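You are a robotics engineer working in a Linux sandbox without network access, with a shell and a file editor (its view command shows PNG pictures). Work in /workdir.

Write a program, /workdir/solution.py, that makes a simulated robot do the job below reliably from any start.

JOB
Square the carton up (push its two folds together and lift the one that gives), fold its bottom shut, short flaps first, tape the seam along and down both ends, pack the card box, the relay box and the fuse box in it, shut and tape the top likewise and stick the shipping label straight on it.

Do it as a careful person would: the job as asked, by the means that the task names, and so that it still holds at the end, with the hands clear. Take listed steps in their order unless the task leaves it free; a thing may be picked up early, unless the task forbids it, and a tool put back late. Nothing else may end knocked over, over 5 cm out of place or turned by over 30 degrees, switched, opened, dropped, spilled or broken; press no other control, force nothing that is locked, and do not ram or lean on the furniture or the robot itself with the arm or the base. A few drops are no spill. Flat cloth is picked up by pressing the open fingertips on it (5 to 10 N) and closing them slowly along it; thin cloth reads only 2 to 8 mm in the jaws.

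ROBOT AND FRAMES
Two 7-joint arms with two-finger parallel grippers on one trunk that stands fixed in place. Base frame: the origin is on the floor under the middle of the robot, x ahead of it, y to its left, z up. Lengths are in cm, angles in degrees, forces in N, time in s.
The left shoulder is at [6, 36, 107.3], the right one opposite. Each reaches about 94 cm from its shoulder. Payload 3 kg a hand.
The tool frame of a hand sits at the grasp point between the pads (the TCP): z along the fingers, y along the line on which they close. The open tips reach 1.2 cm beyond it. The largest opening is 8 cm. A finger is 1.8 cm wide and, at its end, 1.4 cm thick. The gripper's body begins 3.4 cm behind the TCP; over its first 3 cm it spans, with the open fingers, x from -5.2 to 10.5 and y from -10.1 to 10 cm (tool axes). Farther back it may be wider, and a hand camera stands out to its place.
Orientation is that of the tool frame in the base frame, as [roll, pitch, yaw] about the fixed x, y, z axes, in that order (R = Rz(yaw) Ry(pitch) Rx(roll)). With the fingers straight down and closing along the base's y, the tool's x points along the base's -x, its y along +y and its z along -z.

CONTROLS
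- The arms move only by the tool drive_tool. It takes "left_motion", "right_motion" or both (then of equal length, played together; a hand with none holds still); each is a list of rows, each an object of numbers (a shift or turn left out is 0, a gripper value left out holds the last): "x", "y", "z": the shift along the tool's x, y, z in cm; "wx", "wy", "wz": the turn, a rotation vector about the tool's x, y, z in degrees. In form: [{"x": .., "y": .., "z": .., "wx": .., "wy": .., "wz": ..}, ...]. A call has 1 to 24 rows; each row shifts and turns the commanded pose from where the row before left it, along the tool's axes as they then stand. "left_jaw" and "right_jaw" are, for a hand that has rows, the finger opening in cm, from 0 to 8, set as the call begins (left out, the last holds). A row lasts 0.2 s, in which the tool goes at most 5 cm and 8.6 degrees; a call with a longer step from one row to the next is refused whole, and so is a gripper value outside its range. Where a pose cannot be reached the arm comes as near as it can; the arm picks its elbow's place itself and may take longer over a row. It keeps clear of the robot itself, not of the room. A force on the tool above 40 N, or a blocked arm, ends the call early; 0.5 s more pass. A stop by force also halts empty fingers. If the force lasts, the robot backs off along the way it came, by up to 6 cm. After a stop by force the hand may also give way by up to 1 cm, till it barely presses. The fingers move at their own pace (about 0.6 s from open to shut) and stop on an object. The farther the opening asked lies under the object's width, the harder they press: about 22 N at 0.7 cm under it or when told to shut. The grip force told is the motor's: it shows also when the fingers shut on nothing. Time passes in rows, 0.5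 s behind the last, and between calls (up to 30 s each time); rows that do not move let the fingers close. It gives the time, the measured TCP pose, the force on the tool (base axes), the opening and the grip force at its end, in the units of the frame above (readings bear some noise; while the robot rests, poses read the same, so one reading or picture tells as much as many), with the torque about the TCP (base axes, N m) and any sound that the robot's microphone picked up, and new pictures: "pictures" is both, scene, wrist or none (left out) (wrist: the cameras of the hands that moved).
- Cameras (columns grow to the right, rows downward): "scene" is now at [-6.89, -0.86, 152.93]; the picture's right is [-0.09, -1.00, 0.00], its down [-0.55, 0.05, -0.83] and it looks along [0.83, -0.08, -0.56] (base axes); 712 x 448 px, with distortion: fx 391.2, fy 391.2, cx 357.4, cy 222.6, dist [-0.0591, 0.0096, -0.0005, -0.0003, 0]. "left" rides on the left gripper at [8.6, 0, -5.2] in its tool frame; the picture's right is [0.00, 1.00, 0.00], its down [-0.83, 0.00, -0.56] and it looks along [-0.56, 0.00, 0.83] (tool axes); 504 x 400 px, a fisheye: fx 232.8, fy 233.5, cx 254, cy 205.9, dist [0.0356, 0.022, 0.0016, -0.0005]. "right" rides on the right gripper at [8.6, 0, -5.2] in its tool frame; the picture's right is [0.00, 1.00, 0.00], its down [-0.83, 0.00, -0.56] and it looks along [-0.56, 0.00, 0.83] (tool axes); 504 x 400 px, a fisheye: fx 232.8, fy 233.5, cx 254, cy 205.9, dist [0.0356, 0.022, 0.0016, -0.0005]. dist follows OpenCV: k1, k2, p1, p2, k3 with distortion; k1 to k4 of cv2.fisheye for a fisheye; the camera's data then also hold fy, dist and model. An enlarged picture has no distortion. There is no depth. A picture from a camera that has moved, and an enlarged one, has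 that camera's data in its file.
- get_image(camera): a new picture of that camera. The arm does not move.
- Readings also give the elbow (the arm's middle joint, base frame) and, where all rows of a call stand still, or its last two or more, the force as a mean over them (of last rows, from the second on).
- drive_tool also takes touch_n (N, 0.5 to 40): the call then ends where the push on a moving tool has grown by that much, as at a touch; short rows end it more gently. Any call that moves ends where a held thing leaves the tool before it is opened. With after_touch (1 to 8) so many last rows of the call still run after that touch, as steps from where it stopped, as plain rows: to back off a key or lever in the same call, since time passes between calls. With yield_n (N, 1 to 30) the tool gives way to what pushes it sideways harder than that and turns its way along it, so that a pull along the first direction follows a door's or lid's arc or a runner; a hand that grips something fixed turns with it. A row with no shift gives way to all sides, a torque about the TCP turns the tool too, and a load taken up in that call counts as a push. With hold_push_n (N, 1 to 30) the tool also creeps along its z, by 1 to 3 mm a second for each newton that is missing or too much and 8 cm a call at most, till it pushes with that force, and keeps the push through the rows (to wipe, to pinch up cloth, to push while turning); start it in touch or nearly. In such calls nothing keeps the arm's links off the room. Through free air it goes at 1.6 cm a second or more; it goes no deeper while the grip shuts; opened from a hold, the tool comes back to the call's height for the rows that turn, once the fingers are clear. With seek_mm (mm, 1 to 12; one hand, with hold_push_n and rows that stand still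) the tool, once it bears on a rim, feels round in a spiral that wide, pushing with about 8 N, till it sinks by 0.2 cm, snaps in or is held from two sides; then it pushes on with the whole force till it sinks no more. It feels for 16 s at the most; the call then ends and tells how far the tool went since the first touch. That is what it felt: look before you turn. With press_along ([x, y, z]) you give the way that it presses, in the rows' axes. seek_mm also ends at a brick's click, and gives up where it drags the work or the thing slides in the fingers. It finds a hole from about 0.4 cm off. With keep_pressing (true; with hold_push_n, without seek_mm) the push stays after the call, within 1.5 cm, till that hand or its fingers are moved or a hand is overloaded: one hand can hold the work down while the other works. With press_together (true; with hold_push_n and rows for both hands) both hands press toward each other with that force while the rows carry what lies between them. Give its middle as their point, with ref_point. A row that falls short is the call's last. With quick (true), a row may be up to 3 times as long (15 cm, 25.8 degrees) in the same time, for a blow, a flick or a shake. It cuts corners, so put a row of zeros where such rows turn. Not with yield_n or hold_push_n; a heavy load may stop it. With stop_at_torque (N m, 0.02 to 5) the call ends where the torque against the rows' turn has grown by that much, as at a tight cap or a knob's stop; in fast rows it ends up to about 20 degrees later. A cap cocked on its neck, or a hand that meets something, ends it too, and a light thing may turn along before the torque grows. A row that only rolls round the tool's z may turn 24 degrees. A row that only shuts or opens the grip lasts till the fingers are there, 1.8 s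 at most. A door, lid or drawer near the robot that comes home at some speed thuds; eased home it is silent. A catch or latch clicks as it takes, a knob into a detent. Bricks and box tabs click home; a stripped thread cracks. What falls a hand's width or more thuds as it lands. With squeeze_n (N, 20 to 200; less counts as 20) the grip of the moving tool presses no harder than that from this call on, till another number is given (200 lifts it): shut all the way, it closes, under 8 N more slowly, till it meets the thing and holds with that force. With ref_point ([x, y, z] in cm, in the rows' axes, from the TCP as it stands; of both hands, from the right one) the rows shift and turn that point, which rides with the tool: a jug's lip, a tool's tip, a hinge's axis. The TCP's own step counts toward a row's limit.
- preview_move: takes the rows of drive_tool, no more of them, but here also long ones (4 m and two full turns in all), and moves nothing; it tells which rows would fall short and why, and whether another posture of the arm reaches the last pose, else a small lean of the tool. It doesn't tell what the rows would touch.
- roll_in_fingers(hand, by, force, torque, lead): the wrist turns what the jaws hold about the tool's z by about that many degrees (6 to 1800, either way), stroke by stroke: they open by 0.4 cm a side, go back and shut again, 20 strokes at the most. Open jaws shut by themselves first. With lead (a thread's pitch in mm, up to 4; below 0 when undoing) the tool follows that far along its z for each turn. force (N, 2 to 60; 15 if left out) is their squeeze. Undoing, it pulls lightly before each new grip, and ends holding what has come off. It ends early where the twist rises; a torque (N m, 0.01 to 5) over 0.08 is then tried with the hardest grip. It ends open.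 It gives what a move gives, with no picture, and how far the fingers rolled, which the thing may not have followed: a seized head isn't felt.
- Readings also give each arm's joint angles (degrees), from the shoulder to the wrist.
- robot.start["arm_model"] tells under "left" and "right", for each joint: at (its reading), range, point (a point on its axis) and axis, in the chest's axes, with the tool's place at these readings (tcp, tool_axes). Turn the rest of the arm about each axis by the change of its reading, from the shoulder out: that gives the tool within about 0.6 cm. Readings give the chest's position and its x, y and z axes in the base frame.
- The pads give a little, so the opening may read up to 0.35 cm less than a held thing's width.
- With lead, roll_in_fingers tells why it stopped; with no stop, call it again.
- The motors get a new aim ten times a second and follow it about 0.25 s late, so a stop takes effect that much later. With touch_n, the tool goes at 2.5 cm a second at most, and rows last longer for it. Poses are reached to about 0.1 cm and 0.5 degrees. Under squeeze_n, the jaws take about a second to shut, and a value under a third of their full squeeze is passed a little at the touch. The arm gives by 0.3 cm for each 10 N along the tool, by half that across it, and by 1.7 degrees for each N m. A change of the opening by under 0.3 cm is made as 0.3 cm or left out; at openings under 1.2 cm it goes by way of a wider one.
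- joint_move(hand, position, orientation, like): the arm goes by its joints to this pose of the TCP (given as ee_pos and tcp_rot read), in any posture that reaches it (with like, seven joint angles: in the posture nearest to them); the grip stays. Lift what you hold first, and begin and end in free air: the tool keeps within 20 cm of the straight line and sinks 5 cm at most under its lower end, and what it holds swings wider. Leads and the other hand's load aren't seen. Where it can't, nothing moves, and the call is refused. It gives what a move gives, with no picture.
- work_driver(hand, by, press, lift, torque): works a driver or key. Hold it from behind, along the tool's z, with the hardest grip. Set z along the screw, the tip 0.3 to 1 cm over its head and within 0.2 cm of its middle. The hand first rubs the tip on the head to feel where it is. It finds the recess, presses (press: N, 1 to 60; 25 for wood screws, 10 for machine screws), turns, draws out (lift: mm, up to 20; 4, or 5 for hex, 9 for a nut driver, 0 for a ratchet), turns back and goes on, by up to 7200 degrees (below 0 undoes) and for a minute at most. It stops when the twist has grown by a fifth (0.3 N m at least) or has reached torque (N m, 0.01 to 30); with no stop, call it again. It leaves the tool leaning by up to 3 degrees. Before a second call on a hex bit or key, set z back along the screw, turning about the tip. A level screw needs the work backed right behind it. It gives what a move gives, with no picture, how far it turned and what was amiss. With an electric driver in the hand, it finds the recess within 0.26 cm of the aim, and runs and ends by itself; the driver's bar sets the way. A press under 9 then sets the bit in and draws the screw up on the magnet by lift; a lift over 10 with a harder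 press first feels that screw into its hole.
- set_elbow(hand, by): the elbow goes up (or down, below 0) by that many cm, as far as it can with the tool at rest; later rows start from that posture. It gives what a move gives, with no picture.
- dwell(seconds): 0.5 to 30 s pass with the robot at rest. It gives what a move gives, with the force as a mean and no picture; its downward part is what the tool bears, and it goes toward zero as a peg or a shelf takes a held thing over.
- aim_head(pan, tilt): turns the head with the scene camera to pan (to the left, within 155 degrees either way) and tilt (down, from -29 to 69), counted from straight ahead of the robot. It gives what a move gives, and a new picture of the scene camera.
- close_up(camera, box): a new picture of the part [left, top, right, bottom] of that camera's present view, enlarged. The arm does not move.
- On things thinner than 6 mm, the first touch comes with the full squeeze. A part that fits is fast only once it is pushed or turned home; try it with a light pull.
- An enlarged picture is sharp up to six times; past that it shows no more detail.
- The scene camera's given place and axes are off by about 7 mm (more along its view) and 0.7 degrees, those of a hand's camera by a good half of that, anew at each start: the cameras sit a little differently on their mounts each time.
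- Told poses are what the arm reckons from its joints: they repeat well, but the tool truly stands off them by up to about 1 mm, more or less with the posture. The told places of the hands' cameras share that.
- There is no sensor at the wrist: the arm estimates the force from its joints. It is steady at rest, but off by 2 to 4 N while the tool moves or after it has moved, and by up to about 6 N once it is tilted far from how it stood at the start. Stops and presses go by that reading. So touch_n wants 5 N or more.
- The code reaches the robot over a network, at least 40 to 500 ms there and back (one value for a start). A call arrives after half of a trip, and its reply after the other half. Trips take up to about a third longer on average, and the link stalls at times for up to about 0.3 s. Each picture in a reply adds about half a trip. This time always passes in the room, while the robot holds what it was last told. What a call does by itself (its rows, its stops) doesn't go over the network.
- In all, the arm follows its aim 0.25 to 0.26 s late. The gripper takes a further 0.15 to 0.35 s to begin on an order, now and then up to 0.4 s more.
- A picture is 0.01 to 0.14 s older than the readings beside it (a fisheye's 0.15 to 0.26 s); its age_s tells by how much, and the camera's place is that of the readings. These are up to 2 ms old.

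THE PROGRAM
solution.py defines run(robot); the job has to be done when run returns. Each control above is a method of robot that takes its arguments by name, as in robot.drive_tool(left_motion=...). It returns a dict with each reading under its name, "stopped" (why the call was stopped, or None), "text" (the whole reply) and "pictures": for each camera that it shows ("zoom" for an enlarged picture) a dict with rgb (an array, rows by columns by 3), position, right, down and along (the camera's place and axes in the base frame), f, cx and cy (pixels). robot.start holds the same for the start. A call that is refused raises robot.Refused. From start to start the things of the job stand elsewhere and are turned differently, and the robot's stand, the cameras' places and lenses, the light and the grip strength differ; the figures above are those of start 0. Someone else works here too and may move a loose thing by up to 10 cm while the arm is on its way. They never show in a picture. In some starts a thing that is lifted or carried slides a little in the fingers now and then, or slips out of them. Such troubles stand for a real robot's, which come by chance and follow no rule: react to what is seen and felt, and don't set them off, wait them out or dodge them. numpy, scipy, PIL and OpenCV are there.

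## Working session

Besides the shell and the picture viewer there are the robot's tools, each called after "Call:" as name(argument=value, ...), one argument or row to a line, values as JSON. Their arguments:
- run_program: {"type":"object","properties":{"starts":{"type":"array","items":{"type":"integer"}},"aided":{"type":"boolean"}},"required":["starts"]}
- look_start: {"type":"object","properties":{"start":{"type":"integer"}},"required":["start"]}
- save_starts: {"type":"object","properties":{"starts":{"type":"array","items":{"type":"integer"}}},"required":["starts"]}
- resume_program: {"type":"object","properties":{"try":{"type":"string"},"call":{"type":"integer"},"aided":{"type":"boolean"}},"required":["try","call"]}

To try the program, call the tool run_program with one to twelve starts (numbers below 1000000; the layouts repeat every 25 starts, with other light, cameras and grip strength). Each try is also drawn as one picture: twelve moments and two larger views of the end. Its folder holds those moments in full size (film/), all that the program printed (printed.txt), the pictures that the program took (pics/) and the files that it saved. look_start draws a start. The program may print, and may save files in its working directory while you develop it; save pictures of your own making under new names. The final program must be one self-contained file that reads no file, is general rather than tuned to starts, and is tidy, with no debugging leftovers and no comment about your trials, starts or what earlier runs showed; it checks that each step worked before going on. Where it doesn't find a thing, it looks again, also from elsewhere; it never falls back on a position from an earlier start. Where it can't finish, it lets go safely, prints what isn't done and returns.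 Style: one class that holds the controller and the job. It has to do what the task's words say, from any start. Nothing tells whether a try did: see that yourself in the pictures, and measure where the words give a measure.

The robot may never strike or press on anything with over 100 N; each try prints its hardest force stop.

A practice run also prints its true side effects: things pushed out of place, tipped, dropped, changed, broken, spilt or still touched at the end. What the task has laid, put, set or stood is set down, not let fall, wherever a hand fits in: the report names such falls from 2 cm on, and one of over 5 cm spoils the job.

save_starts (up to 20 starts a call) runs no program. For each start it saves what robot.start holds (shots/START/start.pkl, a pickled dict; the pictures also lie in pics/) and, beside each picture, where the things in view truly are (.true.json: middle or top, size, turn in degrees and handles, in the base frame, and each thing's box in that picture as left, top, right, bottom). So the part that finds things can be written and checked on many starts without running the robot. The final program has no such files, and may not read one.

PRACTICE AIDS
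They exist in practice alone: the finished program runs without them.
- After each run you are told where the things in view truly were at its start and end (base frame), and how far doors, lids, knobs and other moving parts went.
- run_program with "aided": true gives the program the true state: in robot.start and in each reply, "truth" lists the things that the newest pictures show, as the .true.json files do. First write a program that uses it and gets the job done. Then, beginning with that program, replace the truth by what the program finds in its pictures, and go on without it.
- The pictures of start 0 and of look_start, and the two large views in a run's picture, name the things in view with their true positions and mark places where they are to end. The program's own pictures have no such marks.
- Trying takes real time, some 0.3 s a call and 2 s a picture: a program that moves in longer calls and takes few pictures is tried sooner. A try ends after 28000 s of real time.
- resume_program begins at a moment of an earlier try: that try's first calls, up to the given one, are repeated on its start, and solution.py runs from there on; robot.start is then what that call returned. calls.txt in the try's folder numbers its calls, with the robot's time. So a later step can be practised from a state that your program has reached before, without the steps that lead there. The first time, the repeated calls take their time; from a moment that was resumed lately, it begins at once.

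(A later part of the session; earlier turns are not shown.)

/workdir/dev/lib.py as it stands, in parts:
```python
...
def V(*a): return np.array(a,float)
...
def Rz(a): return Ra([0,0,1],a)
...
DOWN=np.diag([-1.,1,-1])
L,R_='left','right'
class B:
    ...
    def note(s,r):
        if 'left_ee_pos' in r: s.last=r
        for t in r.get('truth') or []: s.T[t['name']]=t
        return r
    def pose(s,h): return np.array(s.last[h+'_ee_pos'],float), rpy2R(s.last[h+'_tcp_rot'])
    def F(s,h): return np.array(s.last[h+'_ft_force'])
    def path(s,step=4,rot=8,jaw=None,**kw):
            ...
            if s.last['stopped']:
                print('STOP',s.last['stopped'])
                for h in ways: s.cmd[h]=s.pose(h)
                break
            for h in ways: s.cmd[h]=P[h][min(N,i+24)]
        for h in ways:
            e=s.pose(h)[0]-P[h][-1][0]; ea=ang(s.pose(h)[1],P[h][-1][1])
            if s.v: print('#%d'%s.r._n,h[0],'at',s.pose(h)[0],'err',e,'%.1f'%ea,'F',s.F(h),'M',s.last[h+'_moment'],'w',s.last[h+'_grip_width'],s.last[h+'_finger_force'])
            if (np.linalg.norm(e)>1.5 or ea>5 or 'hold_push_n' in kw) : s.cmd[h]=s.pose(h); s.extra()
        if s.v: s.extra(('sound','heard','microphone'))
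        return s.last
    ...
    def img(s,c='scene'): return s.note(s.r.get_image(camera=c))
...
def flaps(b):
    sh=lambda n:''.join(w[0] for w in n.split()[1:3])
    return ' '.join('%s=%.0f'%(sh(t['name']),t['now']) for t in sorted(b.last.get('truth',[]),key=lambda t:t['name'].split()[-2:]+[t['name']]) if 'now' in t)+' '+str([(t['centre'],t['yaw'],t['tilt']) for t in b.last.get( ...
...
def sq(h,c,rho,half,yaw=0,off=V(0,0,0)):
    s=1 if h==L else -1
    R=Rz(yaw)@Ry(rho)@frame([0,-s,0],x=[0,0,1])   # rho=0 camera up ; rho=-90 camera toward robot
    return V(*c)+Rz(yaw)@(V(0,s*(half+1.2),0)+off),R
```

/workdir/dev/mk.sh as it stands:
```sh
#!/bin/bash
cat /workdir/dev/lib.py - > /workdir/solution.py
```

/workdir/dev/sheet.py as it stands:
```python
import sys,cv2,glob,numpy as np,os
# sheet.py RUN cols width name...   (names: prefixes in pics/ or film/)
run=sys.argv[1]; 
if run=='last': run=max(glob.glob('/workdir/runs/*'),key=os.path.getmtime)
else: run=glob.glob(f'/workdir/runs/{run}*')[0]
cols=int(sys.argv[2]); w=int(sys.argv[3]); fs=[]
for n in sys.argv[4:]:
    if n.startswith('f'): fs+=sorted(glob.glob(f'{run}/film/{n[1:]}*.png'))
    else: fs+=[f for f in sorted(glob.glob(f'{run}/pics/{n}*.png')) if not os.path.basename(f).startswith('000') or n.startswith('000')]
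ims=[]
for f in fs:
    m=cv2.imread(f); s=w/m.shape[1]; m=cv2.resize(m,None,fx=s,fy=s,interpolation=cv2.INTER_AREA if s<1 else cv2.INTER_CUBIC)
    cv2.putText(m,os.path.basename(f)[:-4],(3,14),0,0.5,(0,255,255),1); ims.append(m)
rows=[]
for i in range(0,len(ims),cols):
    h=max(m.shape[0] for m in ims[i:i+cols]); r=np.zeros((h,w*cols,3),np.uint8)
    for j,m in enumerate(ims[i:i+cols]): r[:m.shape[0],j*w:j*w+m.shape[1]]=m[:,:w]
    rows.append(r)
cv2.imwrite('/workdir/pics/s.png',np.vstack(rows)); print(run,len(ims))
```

Call:
resume_program(
  try="017_start10",
  call=44,
  aided=true,
)

```text
start 10: the program ran to its end; ended at 95 s after 10 calls; force stops 1, the hardest at 51 N; side effects: sp carton right is still touched; sp carton left is still touched; picture: runs/019_start10/film.png
truly, at the start (base frame, cm): carton middle [73.8, -13.5, 74.2], turned -90.0 degrees; card box middle [68.3, 5.0, 75.8], turned 4.0 degrees; carton inside top [69.3, -13.5, 82.8], turned -90.0 degrees; relay box middle [65.6, 23.7, 75.4], turned 89.0 degrees; fuse box middle [79.4, 20.5, 75.6], turned 2.0 degrees; shipping label middle [86.8, 11.0, 81.5], turned -90.0 degrees; carton back bottom flap middle [64.4, -30.5, 75.2], turned to 0.0 degrees (shut 90.0, open 0.0); carton right bottom flap middle [64.8, -34.0, 74.5], turned to -0.0 degrees (shut 90.0, open 0.0); carton back wall middle [73.8, -30.5, 75.2], turned to 178.0 degrees (shut 90.0, open 0.0); carton front bottom flap middle [64.4, -13.5, 74.2], turned to 0.0 degrees (shut 90.0, open 0.0); carton left bottom flap middle [64.8, -10.0, 74.9], turned to 0.0 degrees (shut 90.0, open 0.0); carton left wall middle [73.8, -10.0, 74.9], turned to 2.0 degrees (shut 90.0, open 0.0); carton back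 top flap middle [83.2, -30.5, 75.2], turned to 0.0 degrees (shut 90.0, open 0.0); carton front top flap middle [83.2, -13.5, 74.2], turned to 0.0 degrees (shut 90.0, open 0.0); carton left top flap middle [82.8, -10.0, 74.9], turned to 0.0 degrees (shut 90.0, open 0.0); red tape gun middle [75.7, -55.6, 76.9], turned 10.0 degrees
truly, at the end (base frame, cm): carton middle [50.7, -14.2, 94.2], turned -91.0 degrees; card box middle [68.0, 35.0, 75.8], turned 4.0 degrees; relay box middle [65.6, 23.7, 75.4], turned 89.0 degrees; fuse box middle [79.4, 20.5, 75.6], turned 2.0 degrees; carton left wall middle [59.7, -2.0, 94.1], turned to 91.6 degrees (shut 90.0, open 0.0); carton right wall middle [59.1, -26.4, 94.2], turned to 91.6 degrees (shut 90.0, open 0.0); carton right bottom flap middle [59.1, -26.3, 103.2], turned to 0.1 degrees (shut 90.0, open 0.0); carton left bottom flap middle [59.7, -1.9, 103.1], turned to -1.3 degrees (shut 90.0, open 0.0); carton left top flap middle [59.6, -2.0, 85.1], turned to 0.0 degrees (shut 90.0, open 0.0); carton right top flap middle [59.0, -26.4, 85.2], turned to 0.0 degrees (shut 90.0, open 0.0); carton back wall middle [68.1, -14.1, 94.1], turned to 88.4 degrees (shut 90.0, open 0.0); carton back bottom flap middle [68.0, -14.1, 103.5], turned to 1.5 degrees (shut 90.0, open 0.0); carton back top flap middle [68.0, -14.2, 84.7], turned to 0.1 degrees (shut 90.0, open 0.0); carton front bottom flap middle [50.8, -14.2, 103.6], turned to 1.1 degrees (shut 90.0, open 0.0); carton front top flap middle [50.7, -14.3, 84.8], turned to 1.1 degrees (shut 90.0, open 0.0); label feeder middle [89.4, 11.1, 77.7], turned -91.0 degrees
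truly, parts that move: carton back bottom flap turns from 90 (shut) to 0 (open) degrees: 0 at the start, 0 to 3.4 on the way, 1.5 at the end; carton right bottom flap turns from 90 (shut) to 0 (open) degrees: -0 at the start, -0 to 0.1 on the way, 0.1 at the end; carton back wall turns from 90 (shut) to 0 (open) degrees: 178 at the start, 45 to 178 on the way, 88.4 at the end; carton front bottom flap turns from 90 (shut) to 0 (open) degrees: 0 at the start, 0 to 1.1 on the way, 1.1 at the end; carton left bottom flap turns from 90 (shut) to 0 (open) degrees: 0 at the start, -1.3 to 0 on the way, -1.3 at the end; carton left wall turns from 90 (shut) to 0 (open) degrees: 2 at the start, 2 to 135 on the way, 91.6 at the end; carton back top flap turns from 90 (shut) to 0 (open) degrees: 0 at the start, 0 to 0.1 on the way, 0.1 at the end; carton front top flap turns from 90 (shut) to 0 (open) degrees: 0 at the start, 0 to 1.1 on the way, 1.1 at the end
STOP stopped in row 3 (right hand): the force on the tool passed its limit at 51 N (the readings are from after the stop); the commanded pose is now the measured one
   > hardest press of base, trunk or arm so far: 31 N
   > stops so far: 1, the hardest at 51 N
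   > stopped in row 3 (right hand): the force on the tool passed its limit at 51 N (the readings are from after the stop); the commanded pose is now the measured one
   > hardest press of base, trunk or arm so far: 31 N
   > stops so far: 1, the hardest at 51 N
   > stopped in row 3 (right hand): the force on the tool passed its limit at 51 N (the readings are from after the stop); the commanded pose is now the measured one
bw=103 bb=2 fb=1 lb=-1 rb=0 lw=77 rw=77 bt=0 ft=1 lt=0 rt=0 [([74.9, -17.3, 74.2], -83.0, 0)]
13 [4.  8.5 6.1] [ 2.5 -3.4  1. ] bw=101 bb=2 fb=1 lb=-1 rb=0 lw=79 rw=79 bt=0 ft=1 lt=0 rt=0 [([74.9, -17.4, 74.2], -83.0, 0)]
12.3 [2.3 9.9 7. ] [ 2.  -4.   1.5] bw=95 bb=2 fb=1 lb=-1 rb=0 lw=85 rw=85 bt=0 ft=1 lt=0 rt=0 [([75.1, -18.6, 74.2], -83.0, 0)]
12 [ 3.  11.5  7.4] [ 2.2 -5.2  2.8] bw=92 bb=2 fb=1 lb=-1 rb=0 lw=89 rw=89 bt=0 ft=1 lt=0 rt=0 [([75.2, -19.3, 74.2], -83.0, 0)]
11.7 [-0.2 15.3  8.3] [ 2.5 -9.2  3.6] bw=91 bb=2 fb=1 lb=-1 rb=0 lw=89 rw=89 bt=0 ft=1 lt=0 rt=0 [([75.2, -19.3, 74.2], -83.0, 0)]
bw=91 bb=2 fb=1 lb=-1 rb=0 lw=89 rw=89 bt=0 lt=0 rt=0 [([75.2, -19.6, 76.8], -83.0, 0)]
bw=91 bb=2 fb=1 lb=-1 rb=0 lw=89 rw=89 bt=0 ft=1 lt=0 rt=0 [([64.0, -14.1, 84.7], -90.0, 0)]
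bw=88 bb=2 fb=1 lb=-1 rb=0 lw=92 rw=92 bt=0 ft=1 lt=0 rt=0 [([50.7, -14.2, 94.2], -91.0, 90)]
[62.19 -0.6  95.93] [ 61.86 -27.74  96.23]
```

```bash
cd /workdir; tail -3 runs/019*/calls.txt; python3 dev/sheet.py last 3 480 '*scene'
```

```text
52 88.0 s drive_tool
53 90.6 s drive_tool
54 94.5 s drive_tool
/workdir/runs/019_start10 9
```

View /workdir/pics/s.png

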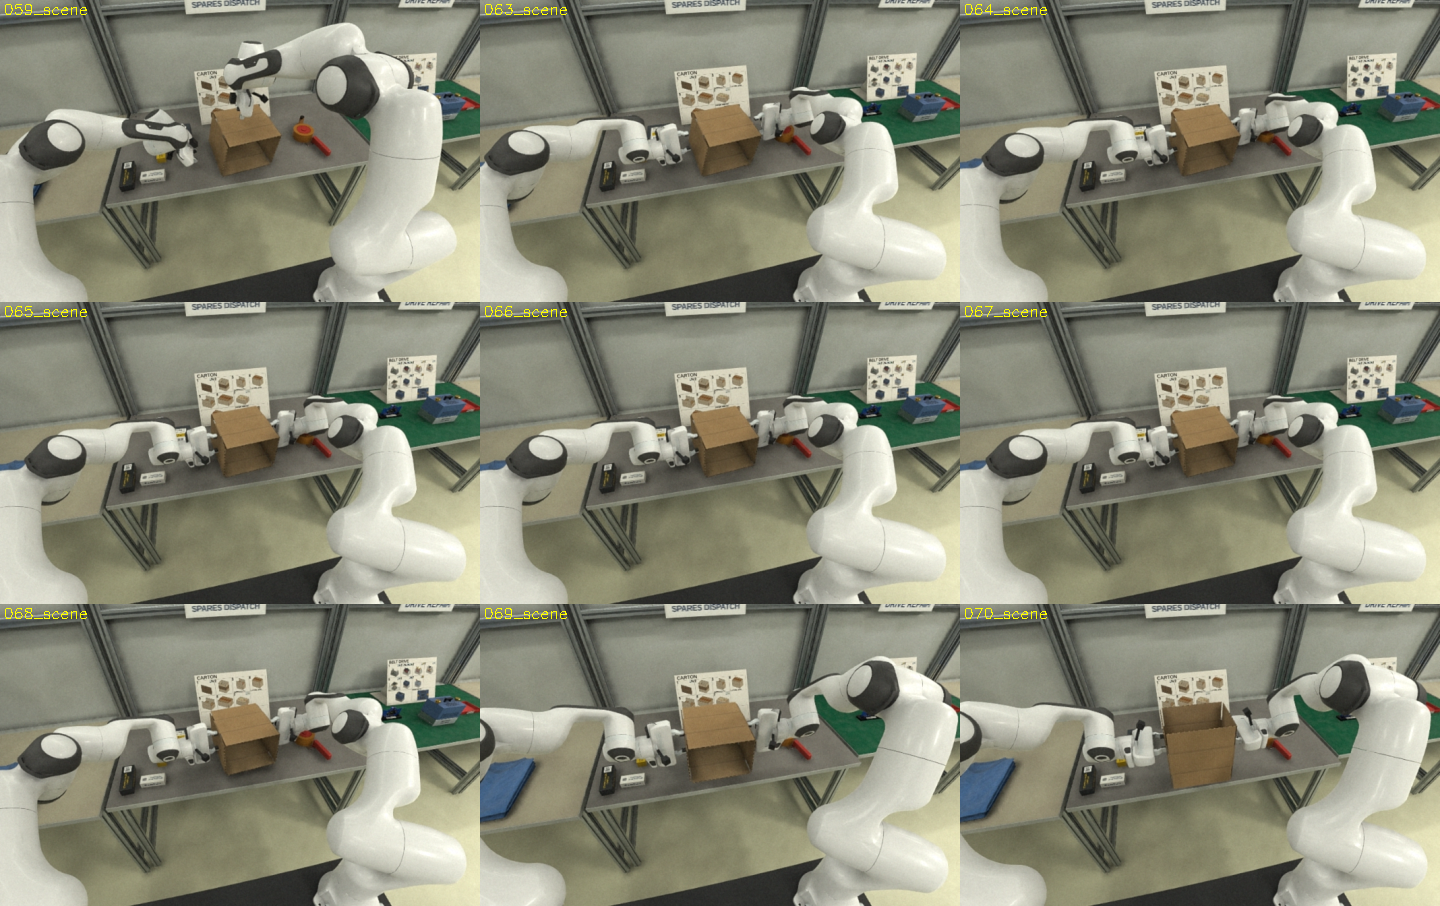

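```bash
cd /workdir
sed -n 44,50p runs/019*/calls.txt
dev/mk.sh <<'E'
def run(robot):
    b=B(robot); b.v=False
    both=lambda c,rho,half,yaw=0:dict(left=[sq(L,c,rho,half,yaw)],right=[sq(R_,c,rho,half,yaw)])
    b.cmd={L:sq(L,V(62,-14,96),0,11.7),R_:sq(R_,V(62,-14,96),0,11.7)}
    b.path(**both(V(68.6,-14,91),0,11.7),step=2); b.path(**both(V(68.6,-14,89.45),0,11.7),step=.4,pictures='scene'); print(b.F(L),b.F(R_),flaps(b))
    b.path(**both(V(68.6,-14,89.45),0,14),step=.5,pictures='scene'); print(flaps(b))
    for t in b.last['truth']:
        if 'bottom' in t['name']: print(t['name'],t['pivot'],t['axis'])
    T=b.T; pv={L:V(*T['carton left bottom flap']['pivot']),R_:V(*T['carton right bottom flap']['pivot'])}
    def fork(h,a,z):
        s=1 if h==L else -1
        return pv[h]+V(0,s*(5.3-a),z+1.15),DOWN
    b.path(**both(V(66,-14,100),0,22)); b.path(left=[fork(L,-5,14)],right=[fork(R_,-5,14)],jaw={L:8,R_:8})
    def f(*az,pic='scene'):
        b.path(left=[fork(L,*p) for p in az],right=[fork(R_,*p) for p in az],step=1,pictures=pic); print(az[-1],b.F(L),b.F(R_),flaps(b))
    f((-3,6.5)); f((2,6)); f((3,3.5)); f((3,.4)); f((3,7.5),(-2,10)); f((-2,7),(2,6),(3,3.5),(3,-1.5)); f((3,7.5)); f((3,-3.2)); f((3,7.5))
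    b.note(robot.dwell(seconds=10)); b.img(); print(flaps(b))
E
```

```text
44 71.9 s drive_tool
45 75.9 s drive_tool
46 79.2 s drive_tool
47 80.9 s drive_tool
48 83.2 s drive_tool
49 84.4 s drive_tool
50 85.5 s drive_tool
```

Call:
resume_program(
  try="019_start10",
  call=54,
  aided=true,
)

```text
start 10: the program ran to its end; ended at 140 s after 16 calls; force stops 1, the hardest at 51 N; side effects: none; picture: runs/020_start10/film.png
truly, at the start (base frame, cm): carton middle [73.8, -13.5, 74.2], turned -90.0 degrees; card box middle [68.3, 5.0, 75.8], turned 4.0 degrees; carton inside top [69.3, -13.5, 82.8], turned -90.0 degrees; relay box middle [65.6, 23.7, 75.4], turned 89.0 degrees; fuse box middle [79.4, 20.5, 75.6], turned 2.0 degrees; shipping label middle [86.8, 11.0, 81.5], turned -90.0 degrees; carton back bottom flap middle [64.4, -30.5, 75.2], turned to 0.0 degrees (shut 90.0, open 0.0); carton right bottom flap middle [64.8, -34.0, 74.5], turned to -0.0 degrees (shut 90.0, open 0.0); carton back wall middle [73.8, -30.5, 75.2], turned to 178.0 degrees (shut 90.0, open 0.0); carton front bottom flap middle [64.4, -13.5, 74.2], turned to 0.0 degrees (shut 90.0, open 0.0); carton left bottom flap middle [64.8, -10.0, 74.9], turned to 0.0 degrees (shut 90.0, open 0.0); carton left wall middle [73.8, -10.0, 74.9], turned to 2.0 degrees (shut 90.0, open 0.0); carton back top flap middle [83.2, -30.5, 75.2], turned to 0.0 degrees (shut 90.0, open 0.0); carton front top flap middle [83.2, -13.5, 74.2], turned to 0.0 degrees (shut 90.0, open 0.0); carton left top flap middle [82.8, -10.0, 74.9], turned to 0.0 degrees (shut 90.0, open 0.0); red tape gun middle [75.7, -55.6, 76.9], turned 10.0 degrees
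truly, at the end (base frame, cm): carton middle [57.2, -14.0, 87.6], turned -91.0 degrees; card box middle [68.0, 35.0, 75.8], turned 4.0 degrees; carton inside top [65.9, -14.0, 92.1], turned -91.0 degrees; relay box middle [65.6, 23.7, 75.4], turned 89.0 degrees; fuse box middle [79.4, 20.5, 75.6], turned 2.0 degrees; shipping label middle [86.8, 11.2, 81.5], turned -91.0 degrees; carton left bottom flap middle [66.0, -6.1, 93.0], turned to 80.4 degrees (shut 90.0, open 0.0); carton right bottom flap middle [65.8, -22.0, 93.3], turned to 76.4 degrees (shut 90.0, open 0.0); carton left wall middle [66.0, -1.8, 87.6], turned to 90.2 degrees (shut 90.0, open 0.0); carton right wall middle [65.8, -26.2, 87.6], turned to 90.2 degrees (shut 90.0, open 0.0); carton back bottom flap middle [74.5, -14.0, 97.0], turned to 1.4 degrees (shut 90.0, open 0.0); carton front bottom flap middle [57.3, -14.0, 97.0], turned to 1.1 degrees (shut 90.0, open 0.0); carton back wall middle [74.6, -14.0, 87.6], turned to 89.8 degrees (shut 90.0, open 0.0); carton left top flap middle [66.0, -1.8, 78.7], turned to 0.0 degrees (shut 90.0, open 0.0); carton right top flap middle [65.8, -26.2, 78.7], turned to 0.0 degrees (shut 90.0, open 0.0); carton back top flap middle [74.5, -14.0, 78.3], turned to 0.8 degrees (shut 90.0, open 0.0)
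truly, parts that move: carton back bottom flap turns from 90 (shut) to 0 (open) degrees: 0 at the start, 0 to 1.5 on the way, 1.4 at the end; carton right bottom flap turns from 90 (shut) to 0 (open) degrees: -0 at the start, -0 to 111 on the way, 76.4 at the end; carton back wall turns from 90 (shut) to 0 (open) degrees: 178 at the start, 88.2 to 178 on the way, 89.8 at the end; carton front bottom flap turns from 90 (shut) to 0 (open) degrees: 0 at the start, 0 to 1.1 on the way, 1.1 at the end; carton left bottom flap turns from 90 (shut) to 0 (open) degrees: 0 at the start, -1.3 to 152.2 on the way, 80.4 at the end; carton left wall turns from 90 (shut) to 0 (open) degrees: 2 at the start, 2 to 91.8 on the way, 90.2 at the end; carton back top flap turns from 90 (shut) to 0 (open) degrees: 0 at the start, 0 to 0.9 on the way, 0.8 at the end; carton front top flap turns from 90 (shut) to 0 (open) degrees: 0 at the start, 0 to 1.4 on the way, 1.2 at the end
[3.7 9.5 2.8] [  1.7 -10.7   0.8] bw=88 bb=2 fb=1 lb=-1 rb=0 lw=92 rw=92 bt=0 lt=0 rt=0 [([57.3, -14.2, 87.7], -91.0, 90)]
bw=89 bb=2 fb=1 lb=-1 rb=0 lw=91 rw=91 bt=0 lt=0 rt=0 [([57.2, -14.2, 87.6], -91.0, 90)]
carton right bottom flap [65.6, -26.3, 92.3] [-1.0, 0.0, 0.0]
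carton left bottom flap [66.1, -1.9, 92.3] [1.0, 0.0, 0.0]
carton back bottom flap [74.5, -14.1, 92.7] [-0.02, -1.0, 0.0]
carton front bottom flap [57.2, -14.2, 92.7] [0.02, 1.0, 0.0]
(-3, 6.5) [1.4 0.6 1. ] [0.5 1.4 0.9] bw=89 bb=2 fb=1 lb=-1 rb=0 lw=91 rw=91 bt=0 lt=0 rt=0 [([57.2, -14.2, 87.6], -91.0, 90)]
(2, 6) [1.5 6.  0.4] [ 0.4 -5.2  0.4] bw=89 bb=2 fb=1 lb=17 rb=16 lw=91 rw=91 bt=0 lt=0 rt=0 [([57.2, -14.2, 87.7], -91.0, 90)]
(3, 3.5) [1.1 1.9 7.1] [ 1.3 -1.1  5.8] bw=89 bb=2 fb=1 lb=38 rb=37 lw=91 bt=0 ft=1 lt=0 rt=0 [([57.2, -14.2, 87.6], -91.0, 90)]
(3, 0.4) [ 1.6 -4.   7.1] [1.5 4.3 9.1] bw=89 bb=2 fb=1 lb=75 rb=71 lw=91 bt=1 ft=1 lt=0 rt=0 [([57.2, -14.2, 87.6], -91.0, 90)]
(-2, 10) [ 1.1 -0.5 -1.3] [ 0.4  0.5 -0.4] bw=89 bb=2 fb=1 lb=37 rb=35 lw=91 bt=0 ft=1 lt=0 rt=0 [([57.2, -14.3, 87.6], -91.0, 90)]
(3, -1.5) [ 1.3 -1.2 10.5] [1.1 3.1 9.8] bw=89 bb=2 fb=1 lb=119 rb=111 lw=91 bt=1 ft=1 lt=0 rt=0 [([57.3, -14.3, 87.6], -91.0, 90)]
(3, 7.5) [ 0.5  0.  -3.6] [ 0.8  0.4 -1.7] bw=89 bb=2 fb=1 lb=61 rb=57 lw=91 bt=0 ft=1 lt=0 rt=0 [([57.2, -14.2, 87.6], -91.0, 90)]
(3, -3.2) [ 2.1 -3.7  5. ] [1.5 1.9 5.5] bw=89 bb=2 fb=1 lb=152 lw=91 bt=1 ft=1 lt=0 rt=0 [([57.3, -14.2, 87.6], -91.0, 90)]
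(3, 7.5) [ 0.8  0.1 -3. ] [ 0.8  0.8 -1.6] bw=90 bb=1 fb=1 lb=80 rb=76 lw=90 bt=1 ft=1 lt=0 rt=0 [([57.2, -14.0, 87.6], -91.0, 90)]
bw=90 bb=1 fb=1 lb=80 rb=76 lw=90 bt=1 ft=1 lt=0 rt=0 [([57.2, -14.0, 87.6], -91.0, 90)]
```

```bash
cd /workdir; tail -1 runs/020*/calls.txt; python3 dev/sheet.py last 4 380 '*scene'
```

```text
70 140.2 s get_image
/workdir/runs/020_start10 13
```

View /workdir/pics/s.png

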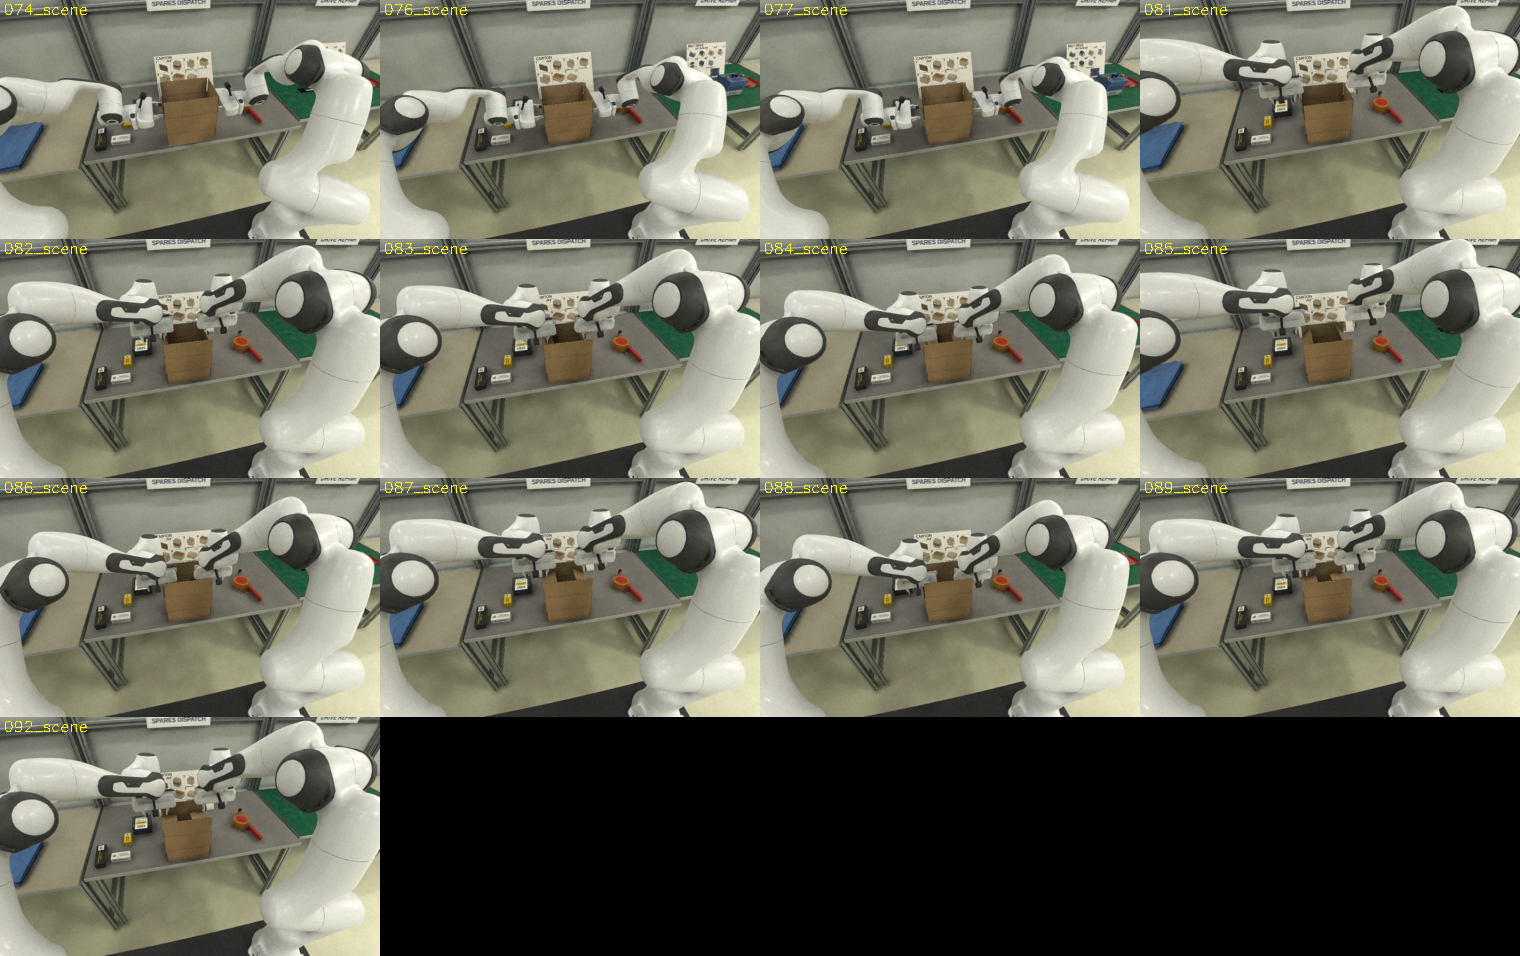

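```bash
cd /workdir
dev/mk.sh <<'E'
def run(robot):
    b=B(robot); b.v=False
    pv={L:V(57.3,-14,92.7),R_:V(74.5,-14,92.7)}; RR={L:Rz(-90)@DOWN,R_:Rz(90)@DOWN}
    def fork(h,a,z):
        s=-1 if h==L else 1
        return pv[h]+V(s*(5.3-a),0,z+1.15),RR[h]
    b.path(left=[(V(58,5,108),None),(V(49,0,108),RR[L]),fork(L,-3,14)],right=[(V(72,-33,108),None),(V(80,-28,108),RR[R_]),fork(R_,-3,14)],jaw={L:8,R_:8})
    def f(*az,pic='scene'):
        b.path(left=[fork(L,*p) for p in az],right=[fork(R_,*p) for p in az],step=1,pictures=pic); print(az[-1],b.F(L),b.F(R_),b.pose(L)[0]-b.cmd[L][0],b.pose(R_)[0]-b.cmd[R_][0],flaps(b))
    f((-2,6.5)); f((2,6)); f((3,3.5)); f((3,.4)); f((3,-.2)); f((3,7.5))
    f((3,-.2)); b.note(robot.dwell(seconds=30)); print(b.F(L),b.F(R_));  b.note(robot.dwell(seconds=30)); print(b.F(L),b.F(R_)); f((3,7.5))
    b.note(robot.dwell(seconds=10)); b.img(); print(flaps(b))
E
```

```text
(no output)
```

Call:
resume_program(
  try="020_start10",
  call=70,
  aided=true,
)

```text
start 10: the program ran to its end; ended at 231 s after 13 calls; force stops 2, the hardest at 53 N; side effects: sp carton back bottom is still touched; sp carton front bottom is still touched; picture: runs/021_start10/film.png
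truly, at the start (base frame, cm): carton middle [73.8, -13.5, 74.2], turned -90.0 degrees; card box middle [68.3, 5.0, 75.8], turned 4.0 degrees; carton inside top [69.3, -13.5, 82.8], turned -90.0 degrees; relay box middle [65.6, 23.7, 75.4], turned 89.0 degrees; fuse box middle [79.4, 20.5, 75.6], turned 2.0 degrees; shipping label middle [86.8, 11.0, 81.5], turned -90.0 degrees; carton back bottom flap middle [64.4, -30.5, 75.2], turned to 0.0 degrees (shut 90.0, open 0.0); carton right bottom flap middle [64.8, -34.0, 74.5], turned to -0.0 degrees (shut 90.0, open 0.0); carton back wall middle [73.8, -30.5, 75.2], turned to 178.0 degrees (shut 90.0, open 0.0); carton front bottom flap middle [64.4, -13.5, 74.2], turned to 0.0 degrees (shut 90.0, open 0.0); carton left bottom flap middle [64.8, -10.0, 74.9], turned to 0.0 degrees (shut 90.0, open 0.0); carton left wall middle [73.8, -10.0, 74.9], turned to 2.0 degrees (shut 90.0, open 0.0); carton back top flap middle [83.2, -30.5, 75.2], turned to 0.0 degrees (shut 90.0, open 0.0); carton front top flap middle [83.2, -13.5, 74.2], turned to 0.0 degrees (shut 90.0, open 0.0); carton left top flap middle [82.8, -10.0, 74.9], turned to 0.0 degrees (shut 90.0, open 0.0); red tape gun middle [75.7, -55.6, 76.9], turned 10.0 degrees
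truly, at the end (base frame, cm): carton middle [56.8, -14.0, 88.4], turned -90.0 degrees; card box middle [68.0, 35.0, 75.8], turned 4.0 degrees; relay box middle [65.6, 23.7, 75.4], turned 89.0 degrees; fuse box middle [79.4, 20.5, 75.6], turned 2.0 degrees; shipping label middle [86.8, 11.2, 81.5], turned -91.0 degrees; carton back bottom flap middle [72.6, -14.1, 97.3], turned to 22.2 degrees (shut 90.0, open 0.0); carton front bottom flap middle [58.5, -14.1, 97.4], turned to 22.4 degrees (shut 90.0, open 0.0); carton back wall middle [74.2, -14.0, 88.2], turned to 90.1 degrees (shut 90.0, open 0.0); carton right bottom flap middle [65.5, -22.0, 93.4], turned to 83.5 degrees (shut 90.0, open 0.0); carton left bottom flap middle [65.6, -6.2, 93.5], turned to 83.6 degrees (shut 90.0, open 0.0); carton right wall middle [65.5, -26.2, 88.2], turned to 89.9 degrees (shut 90.0, open 0.0); carton left wall middle [65.5, -1.9, 88.4], turned to 89.9 degrees (shut 90.0, open 0.0); carton front top flap middle [56.8, -14.0, 79.0], turned to 1.2 degrees (shut 90.0, open 0.0); carton back top flap middle [74.1, -14.0, 78.8], turned to -0.4 degrees (shut 90.0, open 0.0); carton right top flap middle [65.4, -26.2, 79.2], turned to 0.0 degrees (shut 90.0, open 0.0); carton left top flap middle [65.4, -1.8, 79.4], turned to 0.0 degrees (shut 90.0, open 0.0)
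truly, parts that move: carton back bottom flap turns from 90 (shut) to 0 (open) degrees: 0 at the start, 0 to 23.7 on the way, 22.2 at the end; carton right bottom flap turns from 90 (shut) to 0 (open) degrees: -0 at the start, -0 to 145.2 on the way, 83.5 at the end; carton back wall turns from 90 (shut) to 0 (open) degrees: 178 at the start, 88.2 to 178 on the way, 90.1 at the end; carton front bottom flap turns from 90 (shut) to 0 (open) degrees: 0 at the start, 0 to 23.7 on the way, 22.4 at the end; carton left bottom flap turns from 90 (shut) to 0 (open) degrees: 0 at the start, -1.3 to 152.2 on the way, 83.6 at the end; carton left wall turns from 90 (shut) to 0 (open) degrees: 2 at the start, 2 to 91.8 on the way, 89.9 at the end; carton back top flap turns from 90 (shut) to 0 (open) degrees: 0 at the start, -1 to 0.9 on the way, -0.4 at the end; carton front top flap turns from 90 (shut) to 0 (open) degrees: 0 at the start, 0 to 2.9 on the way, 1.2 at the end
ce on the tool passed its limit at 53 N (the readings are from after the stop); the commanded pose is now the measured one
   > hardest press of base, trunk or arm so far: 31 N
   > stops so far: 3, the hardest at 53 N
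   > stopped in row 4 (left hand): the force on the tool passed its limit at 53 N (the readings are from after the stop); the commanded pose is now the measured one
(3, -0.2) [-6.6  0.9 -1.2] [8.8 0.  0.4] [0. 0. 0.] [0. 0. 0.] bw=90 bb=12 fb=10 lb=80 rb=78 lw=90 rw=90 bt=-0 ft=2 lt=0 rt=0 [([57.1, -14.4, 87.6], -90.0, 90)]
   > left hand out of reach, approached as far as the arm can: row 3 (row 3: the arm would meet the other arm; short by 0.6 cm and 1.0 degrees)
   > hardest press of base, trunk or arm so far: 31 N
   > stops so far: 3, the hardest at 53 N
(3, 7.5) [-36.6   2.3  -3.4] [38.3 -1.5 -0.8] [0. 0. 0.] [ 1.11 -0.45 -0.65] bw=90 bb=13 fb=12 lb=80 rb=78 lw=90 rw=90 bt=-0 ft=1 lt=0 rt=0 [([57.4, -14.5, 88.3], -90.0, 87)]
   > left hand out of reach, approached as far as the arm can: row 1 (row 1: the arm would meet the other arm; short by 0.7 cm and 0.0 degrees)
   > hardest press of base, trunk or arm so far: 31 N
   > stops so far: 3, the hardest at 53 N
   > left hand out of reach, approached as far as the arm can: row 1 (row 1: the arm would meet the other arm; short by 0.7 cm and 0.0 degrees)
   > hardest press of base, trunk or arm so far: 31 N
   > stops so far: 3, the hardest at 53 N
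(3, -0.2) [-33.9   1.3  -1.9] [34.5 -1.4  1. ] [0. 0. 0.] [0. 0. 0.] bw=90 bb=13 fb=13 lb=80 rb=78 lw=90 rw=90 bt=-0 ft=1 lt=0 rt=0 [([56.7, -14.4, 88.2], -90.0, 90)]
[-5.3  0.4 -0.3] [6.5 0.5 0.2]
[-5.   0.3 -0.2] [6.3 0.5 0.2]
STOP stopped in row 1 (left hand): the arm was blocked (hand on something outside); the commanded pose is now the measured one
   > hardest press of base, trunk or arm so far: 31 N
   > stops so far: 4, the hardest at 53 N
   > stopped in row 1 (left hand): the arm was blocked (hand on something outside); the commanded pose is now the measured one
   > hardest press of base, trunk or arm so far: 31 N
   > stops so far: 4, the hardest at 53 N
   > stopped in row 1 (left hand): the arm was blocked (hand on something outside); the commanded pose is now the measured one
(3, 7.5) [-3.3  1.  -1.5] [4.3 0.7 0.2] [0. 0. 0.] [0. 0. 0.] bw=90 bb=22 fb=22 lb=84 rb=84 lw=90 rw=90 bt=-0 ft=1 lt=0 rt=0 [([56.8, -14.0, 88.4], -90.0, 91)]
bw=90 bb=22 fb=22 lb=84 rb=84 lw=90 rw=90 bt=-0 ft=1 lt=0 rt=0 [([56.8, -14.0, 88.4], -90.0, 91)]
```

```bash
cd /workdir; tail -1 runs/021*/calls.txt; python3 dev/sheet.py last 4 380 '*scene'
```

```text
83 231.2 s get_image
/workdir/runs/021_start10 10
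```

View /workdir/pics/s.png

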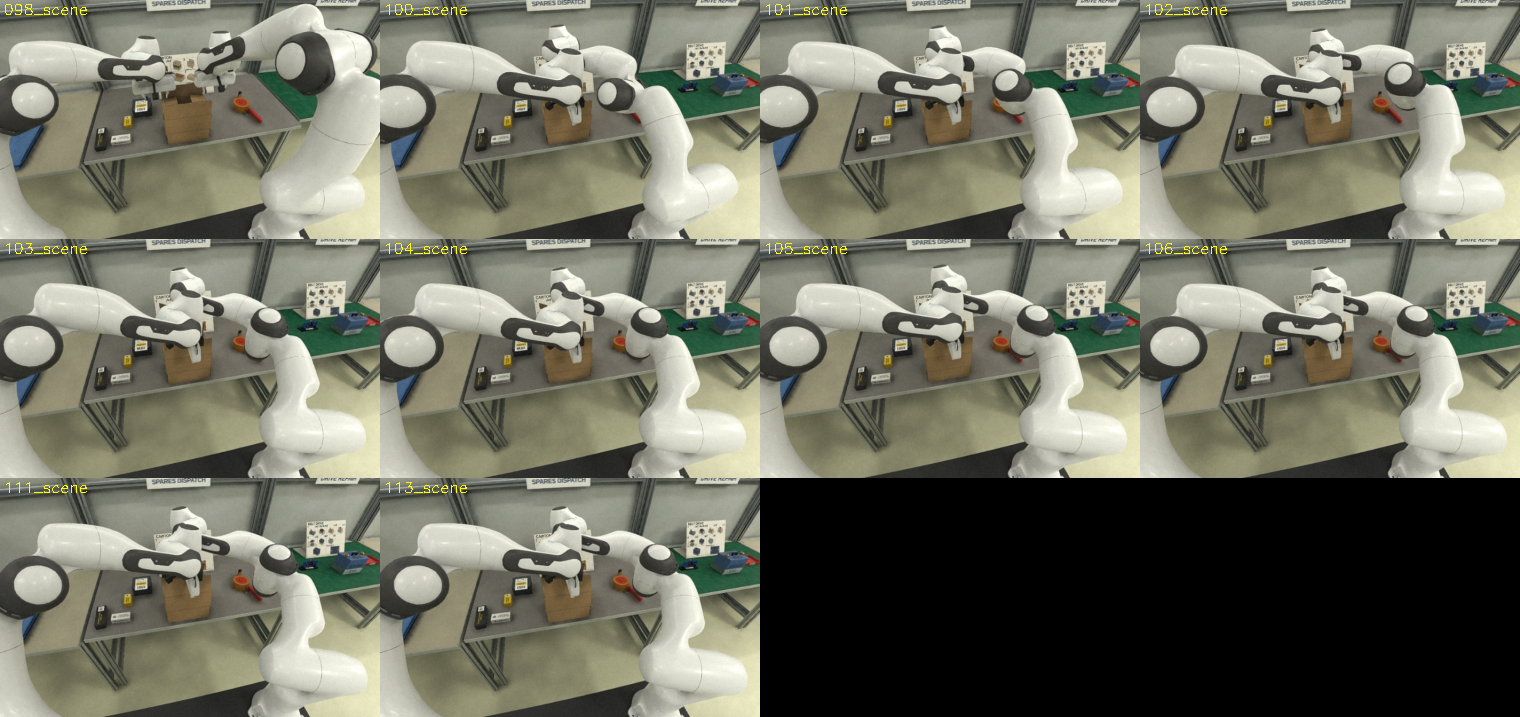

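```bash
cd /workdir
sed -i "s/^            if (np.linalg.norm(e)>1.5 or ea>5 or 'hold_push_n' in kw) : s.cmd\[h\]=s.pose(h); s.extra()/            if (np.linalg.norm(e)>1.5 or ea>5 or 'hold_push_n' in kw) : s.cmd[h]=s.pose(h)/; s/^        if s.v: s.extra(('sound','heard','microphone'))/        s.extra(('sound','heard','microphone','out of reach','leant'))/" dev/lib.py
dev/mk.sh <<'E'
def run(robot):
    b=B(robot); b.v=False
    pv={L:V(66,-1.8,92.3),R_:V(65.8,-26.2,92.3)}
    def fork(h,a,z,w=8):
        s=1 if h==L else -1
        return pv[h]+V(0,s*(1.3+w/2-a),z+1.15),DOWN
    def f(*az,pic='scene',**kw):
        b.path(left=[fork(L,*p) for p in az],right=[fork(R_,*p) for p in az],step=1,pictures=pic,**kw); print(az[-1],b.F(L),b.F(R_),flaps(b)[:50])
    f((3,3),(3.3,-1)); b.note(robot.dwell(seconds=30)); print(b.F(L),b.F(R_)); f((3,5))
    f((3,3),(3.3,-1)); b.note(robot.dwell(seconds=30));b.note(robot.dwell(seconds=30)); print(b.F(L),b.F(R_)); f((3,5))
    b.note(robot.dwell(seconds=20)); b.img(); print(flaps(b)[:50])
    f((3.3,0),(3.3,-3.6)); f((2.8,-3.6)); f((2.3,-3.6)); f((2,-3.6)); f((3.3,-3.6),(3.3,5))
E
```

```text
(no output)
```

Call:
resume_program(
  try="020_start10",
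  call=70,
  aided=true,
)

```text
start 10: the program ran to its end; ended at 272 s after 14 calls; force stops 0; side effects: none; picture: runs/022_start10/film.png
truly, at the start (base frame, cm): carton middle [73.8, -13.5, 74.2], turned -90.0 degrees; card box middle [68.3, 5.0, 75.8], turned 4.0 degrees; carton inside top [69.3, -13.5, 82.8], turned -90.0 degrees; relay box middle [65.6, 23.7, 75.4], turned 89.0 degrees; fuse box middle [79.4, 20.5, 75.6], turned 2.0 degrees; shipping label middle [86.8, 11.0, 81.5], turned -90.0 degrees; carton back bottom flap middle [64.4, -30.5, 75.2], turned to 0.0 degrees (shut 90.0, open 0.0); carton right bottom flap middle [64.8, -34.0, 74.5], turned to -0.0 degrees (shut 90.0, open 0.0); carton back wall middle [73.8, -30.5, 75.2], turned to 178.0 degrees (shut 90.0, open 0.0); carton front bottom flap middle [64.4, -13.5, 74.2], turned to 0.0 degrees (shut 90.0, open 0.0); carton left bottom flap middle [64.8, -10.0, 74.9], turned to 0.0 degrees (shut 90.0, open 0.0); carton left wall middle [73.8, -10.0, 74.9], turned to 2.0 degrees (shut 90.0, open 0.0); carton back top flap middle [83.2, -30.5, 75.2], turned to 0.0 degrees (shut 90.0, open 0.0); carton front top flap middle [83.2, -13.5, 74.2], turned to 0.0 degrees (shut 90.0, open 0.0); carton left top flap middle [82.8, -10.0, 74.9], turned to 0.0 degrees (shut 90.0, open 0.0); red tape gun middle [75.7, -55.6, 76.9], turned 10.0 degrees
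truly, at the end (base frame, cm): carton middle [57.2, -14.1, 87.6], turned -90.0 degrees; card box middle [68.0, 35.0, 75.8], turned 4.0 degrees; carton inside top [65.8, -14.0, 92.1], turned -90.0 degrees; relay box middle [65.6, 23.7, 75.4], turned 89.0 degrees; fuse box middle [79.4, 20.5, 75.6], turned 2.0 degrees; shipping label middle [86.8, 11.2, 81.5], turned -91.0 degrees; carton right bottom flap middle [65.9, -21.9, 92.1], turned to 92.5 degrees (shut 90.0, open 0.0); carton left bottom flap middle [65.8, -6.1, 91.8], turned to 96.9 degrees (shut 90.0, open 0.0); carton left wall middle [65.8, -1.9, 87.6], turned to 89.8 degrees (shut 90.0, open 0.0); carton right wall middle [65.9, -26.2, 87.6], turned to 89.8 degrees (shut 90.0, open 0.0); carton front bottom flap middle [57.3, -14.1, 97.0], turned to 1.1 degrees (shut 90.0, open 0.0); carton back bottom flap middle [74.4, -14.0, 97.0], turned to 1.4 degrees (shut 90.0, open 0.0); carton back wall middle [74.5, -14.0, 87.6], turned to 90.2 degrees (shut 90.0, open 0.0); carton left top flap middle [65.8, -1.9, 78.7], turned to 0.0 degrees (shut 90.0, open 0.0); carton right top flap middle [65.9, -26.2, 78.7], turned to 0.0 degrees (shut 90.0, open 0.0); carton back top flap middle [74.4, -14.0, 78.3], turned to 1.2 degrees (shut 90.0, open 0.0)
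truly, parts that move: carton back bottom flap turns from 90 (shut) to 0 (open) degrees: 0 at the start, 0 to 1.4 on the way, 1.4 at the end; carton right bottom flap turns from 90 (shut) to 0 (open) degrees: -0 at the start, -0 to 164.1 on the way, 92.5 at the end; carton back wall turns from 90 (shut) to 0 (open) degrees: 178 at the start, 89.8 to 178 on the way, 90.2 at the end; carton front bottom flap turns from 90 (shut) to 0 (open) degrees: 0 at the start, 0 to 1.1 on the way, 1.1 at the end; carton left bottom flap turns from 90 (shut) to 0 (open) degrees: 0 at the start, 0 to 172 on the way, 96.9 at the end; carton left wall turns from 90 (shut) to 0 (open) degrees: 2 at the start, 2 to 90.2 on the way, 89.8 at the end; carton back top flap turns from 90 (shut) to 0 (open) degrees: 0 at the start, 0 to 1.2 on the way, 1.2 at the end; carton front top flap turns from 90 (shut) to 0 (open) degrees: 0 at the start, 0 to 0 on the way, 0 at the end
(3.3, -1) [2.3 1.7 4.4] [1.5 0.2 5.6] bw=90 bb=1 fb=1 lb=115 rb=114 lw=90 rw=90 bt=1 lt=
[1.6 1.5 3.9] [ 1.  -0.3  5.6]
(3, 5) [ 1.3  1.1 -2.8] [ 0.6 -0.1 -1.3] bw=90 bb=1 fb=1 lb=80 rb=76 lw=90 rw=90 bt=1 lt=0 
(3.3, -1) [1.4 1.5 5.6] [ 0.  -1.3  7. ] bw=90 bb=1 fb=1 lb=116 rb=114 lw=90 rw=90 bt=1 lt=
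[0.9 1.1 5.4] [ 0.1 -0.9  6.1]
(3, 5) [ 0.5  0.6 -1.8] [ 0.2  0.3 -1.1] bw=90 bb=1 fb=1 lb=80 rb=76 lw=90 rw=90 bt=1 lt=0 
bw=90 bb=1 fb=1 lb=80 rb=76 lw=90 rw=90 bt=1 lt=0 
(3.3, -3.6) [-0.4 -1.3  4.3] [0.7 3.  4.1] bw=90 bb=1 fb=1 lb=150 rb=148 lw=90 rw=90 bt=1 lt=
(2.8, -3.6) [ 1.4 -5.1  0.5] [0.4 6.2 0.8] bw=90 bb=1 fb=1 lb=156 rb=154 lw=90 rw=90 bt=1 lt=
(2.3, -3.6) [ 1.5 -5.9 -1.9] [ 0.1  6.  -1. ] bw=90 bb=1 fb=1 lb=170 rb=158 lw=90 rw=90 bt=1 lt=
(2, -3.6) [-0.5 -5.  -2.5] [ 0.7  5.6 -2. ] bw=90 bb=1 fb=1 lb=172 rb=164 lw=90 rw=90 bt=1 lt=
(3.3, 5) [ 0.4 -0.4 -1.9] [ 0.2  0.6 -1.3] bw=90 bb=1 fb=1 lb=97 rb=92 lw=90 rw=90 bt=1 lt=0
```

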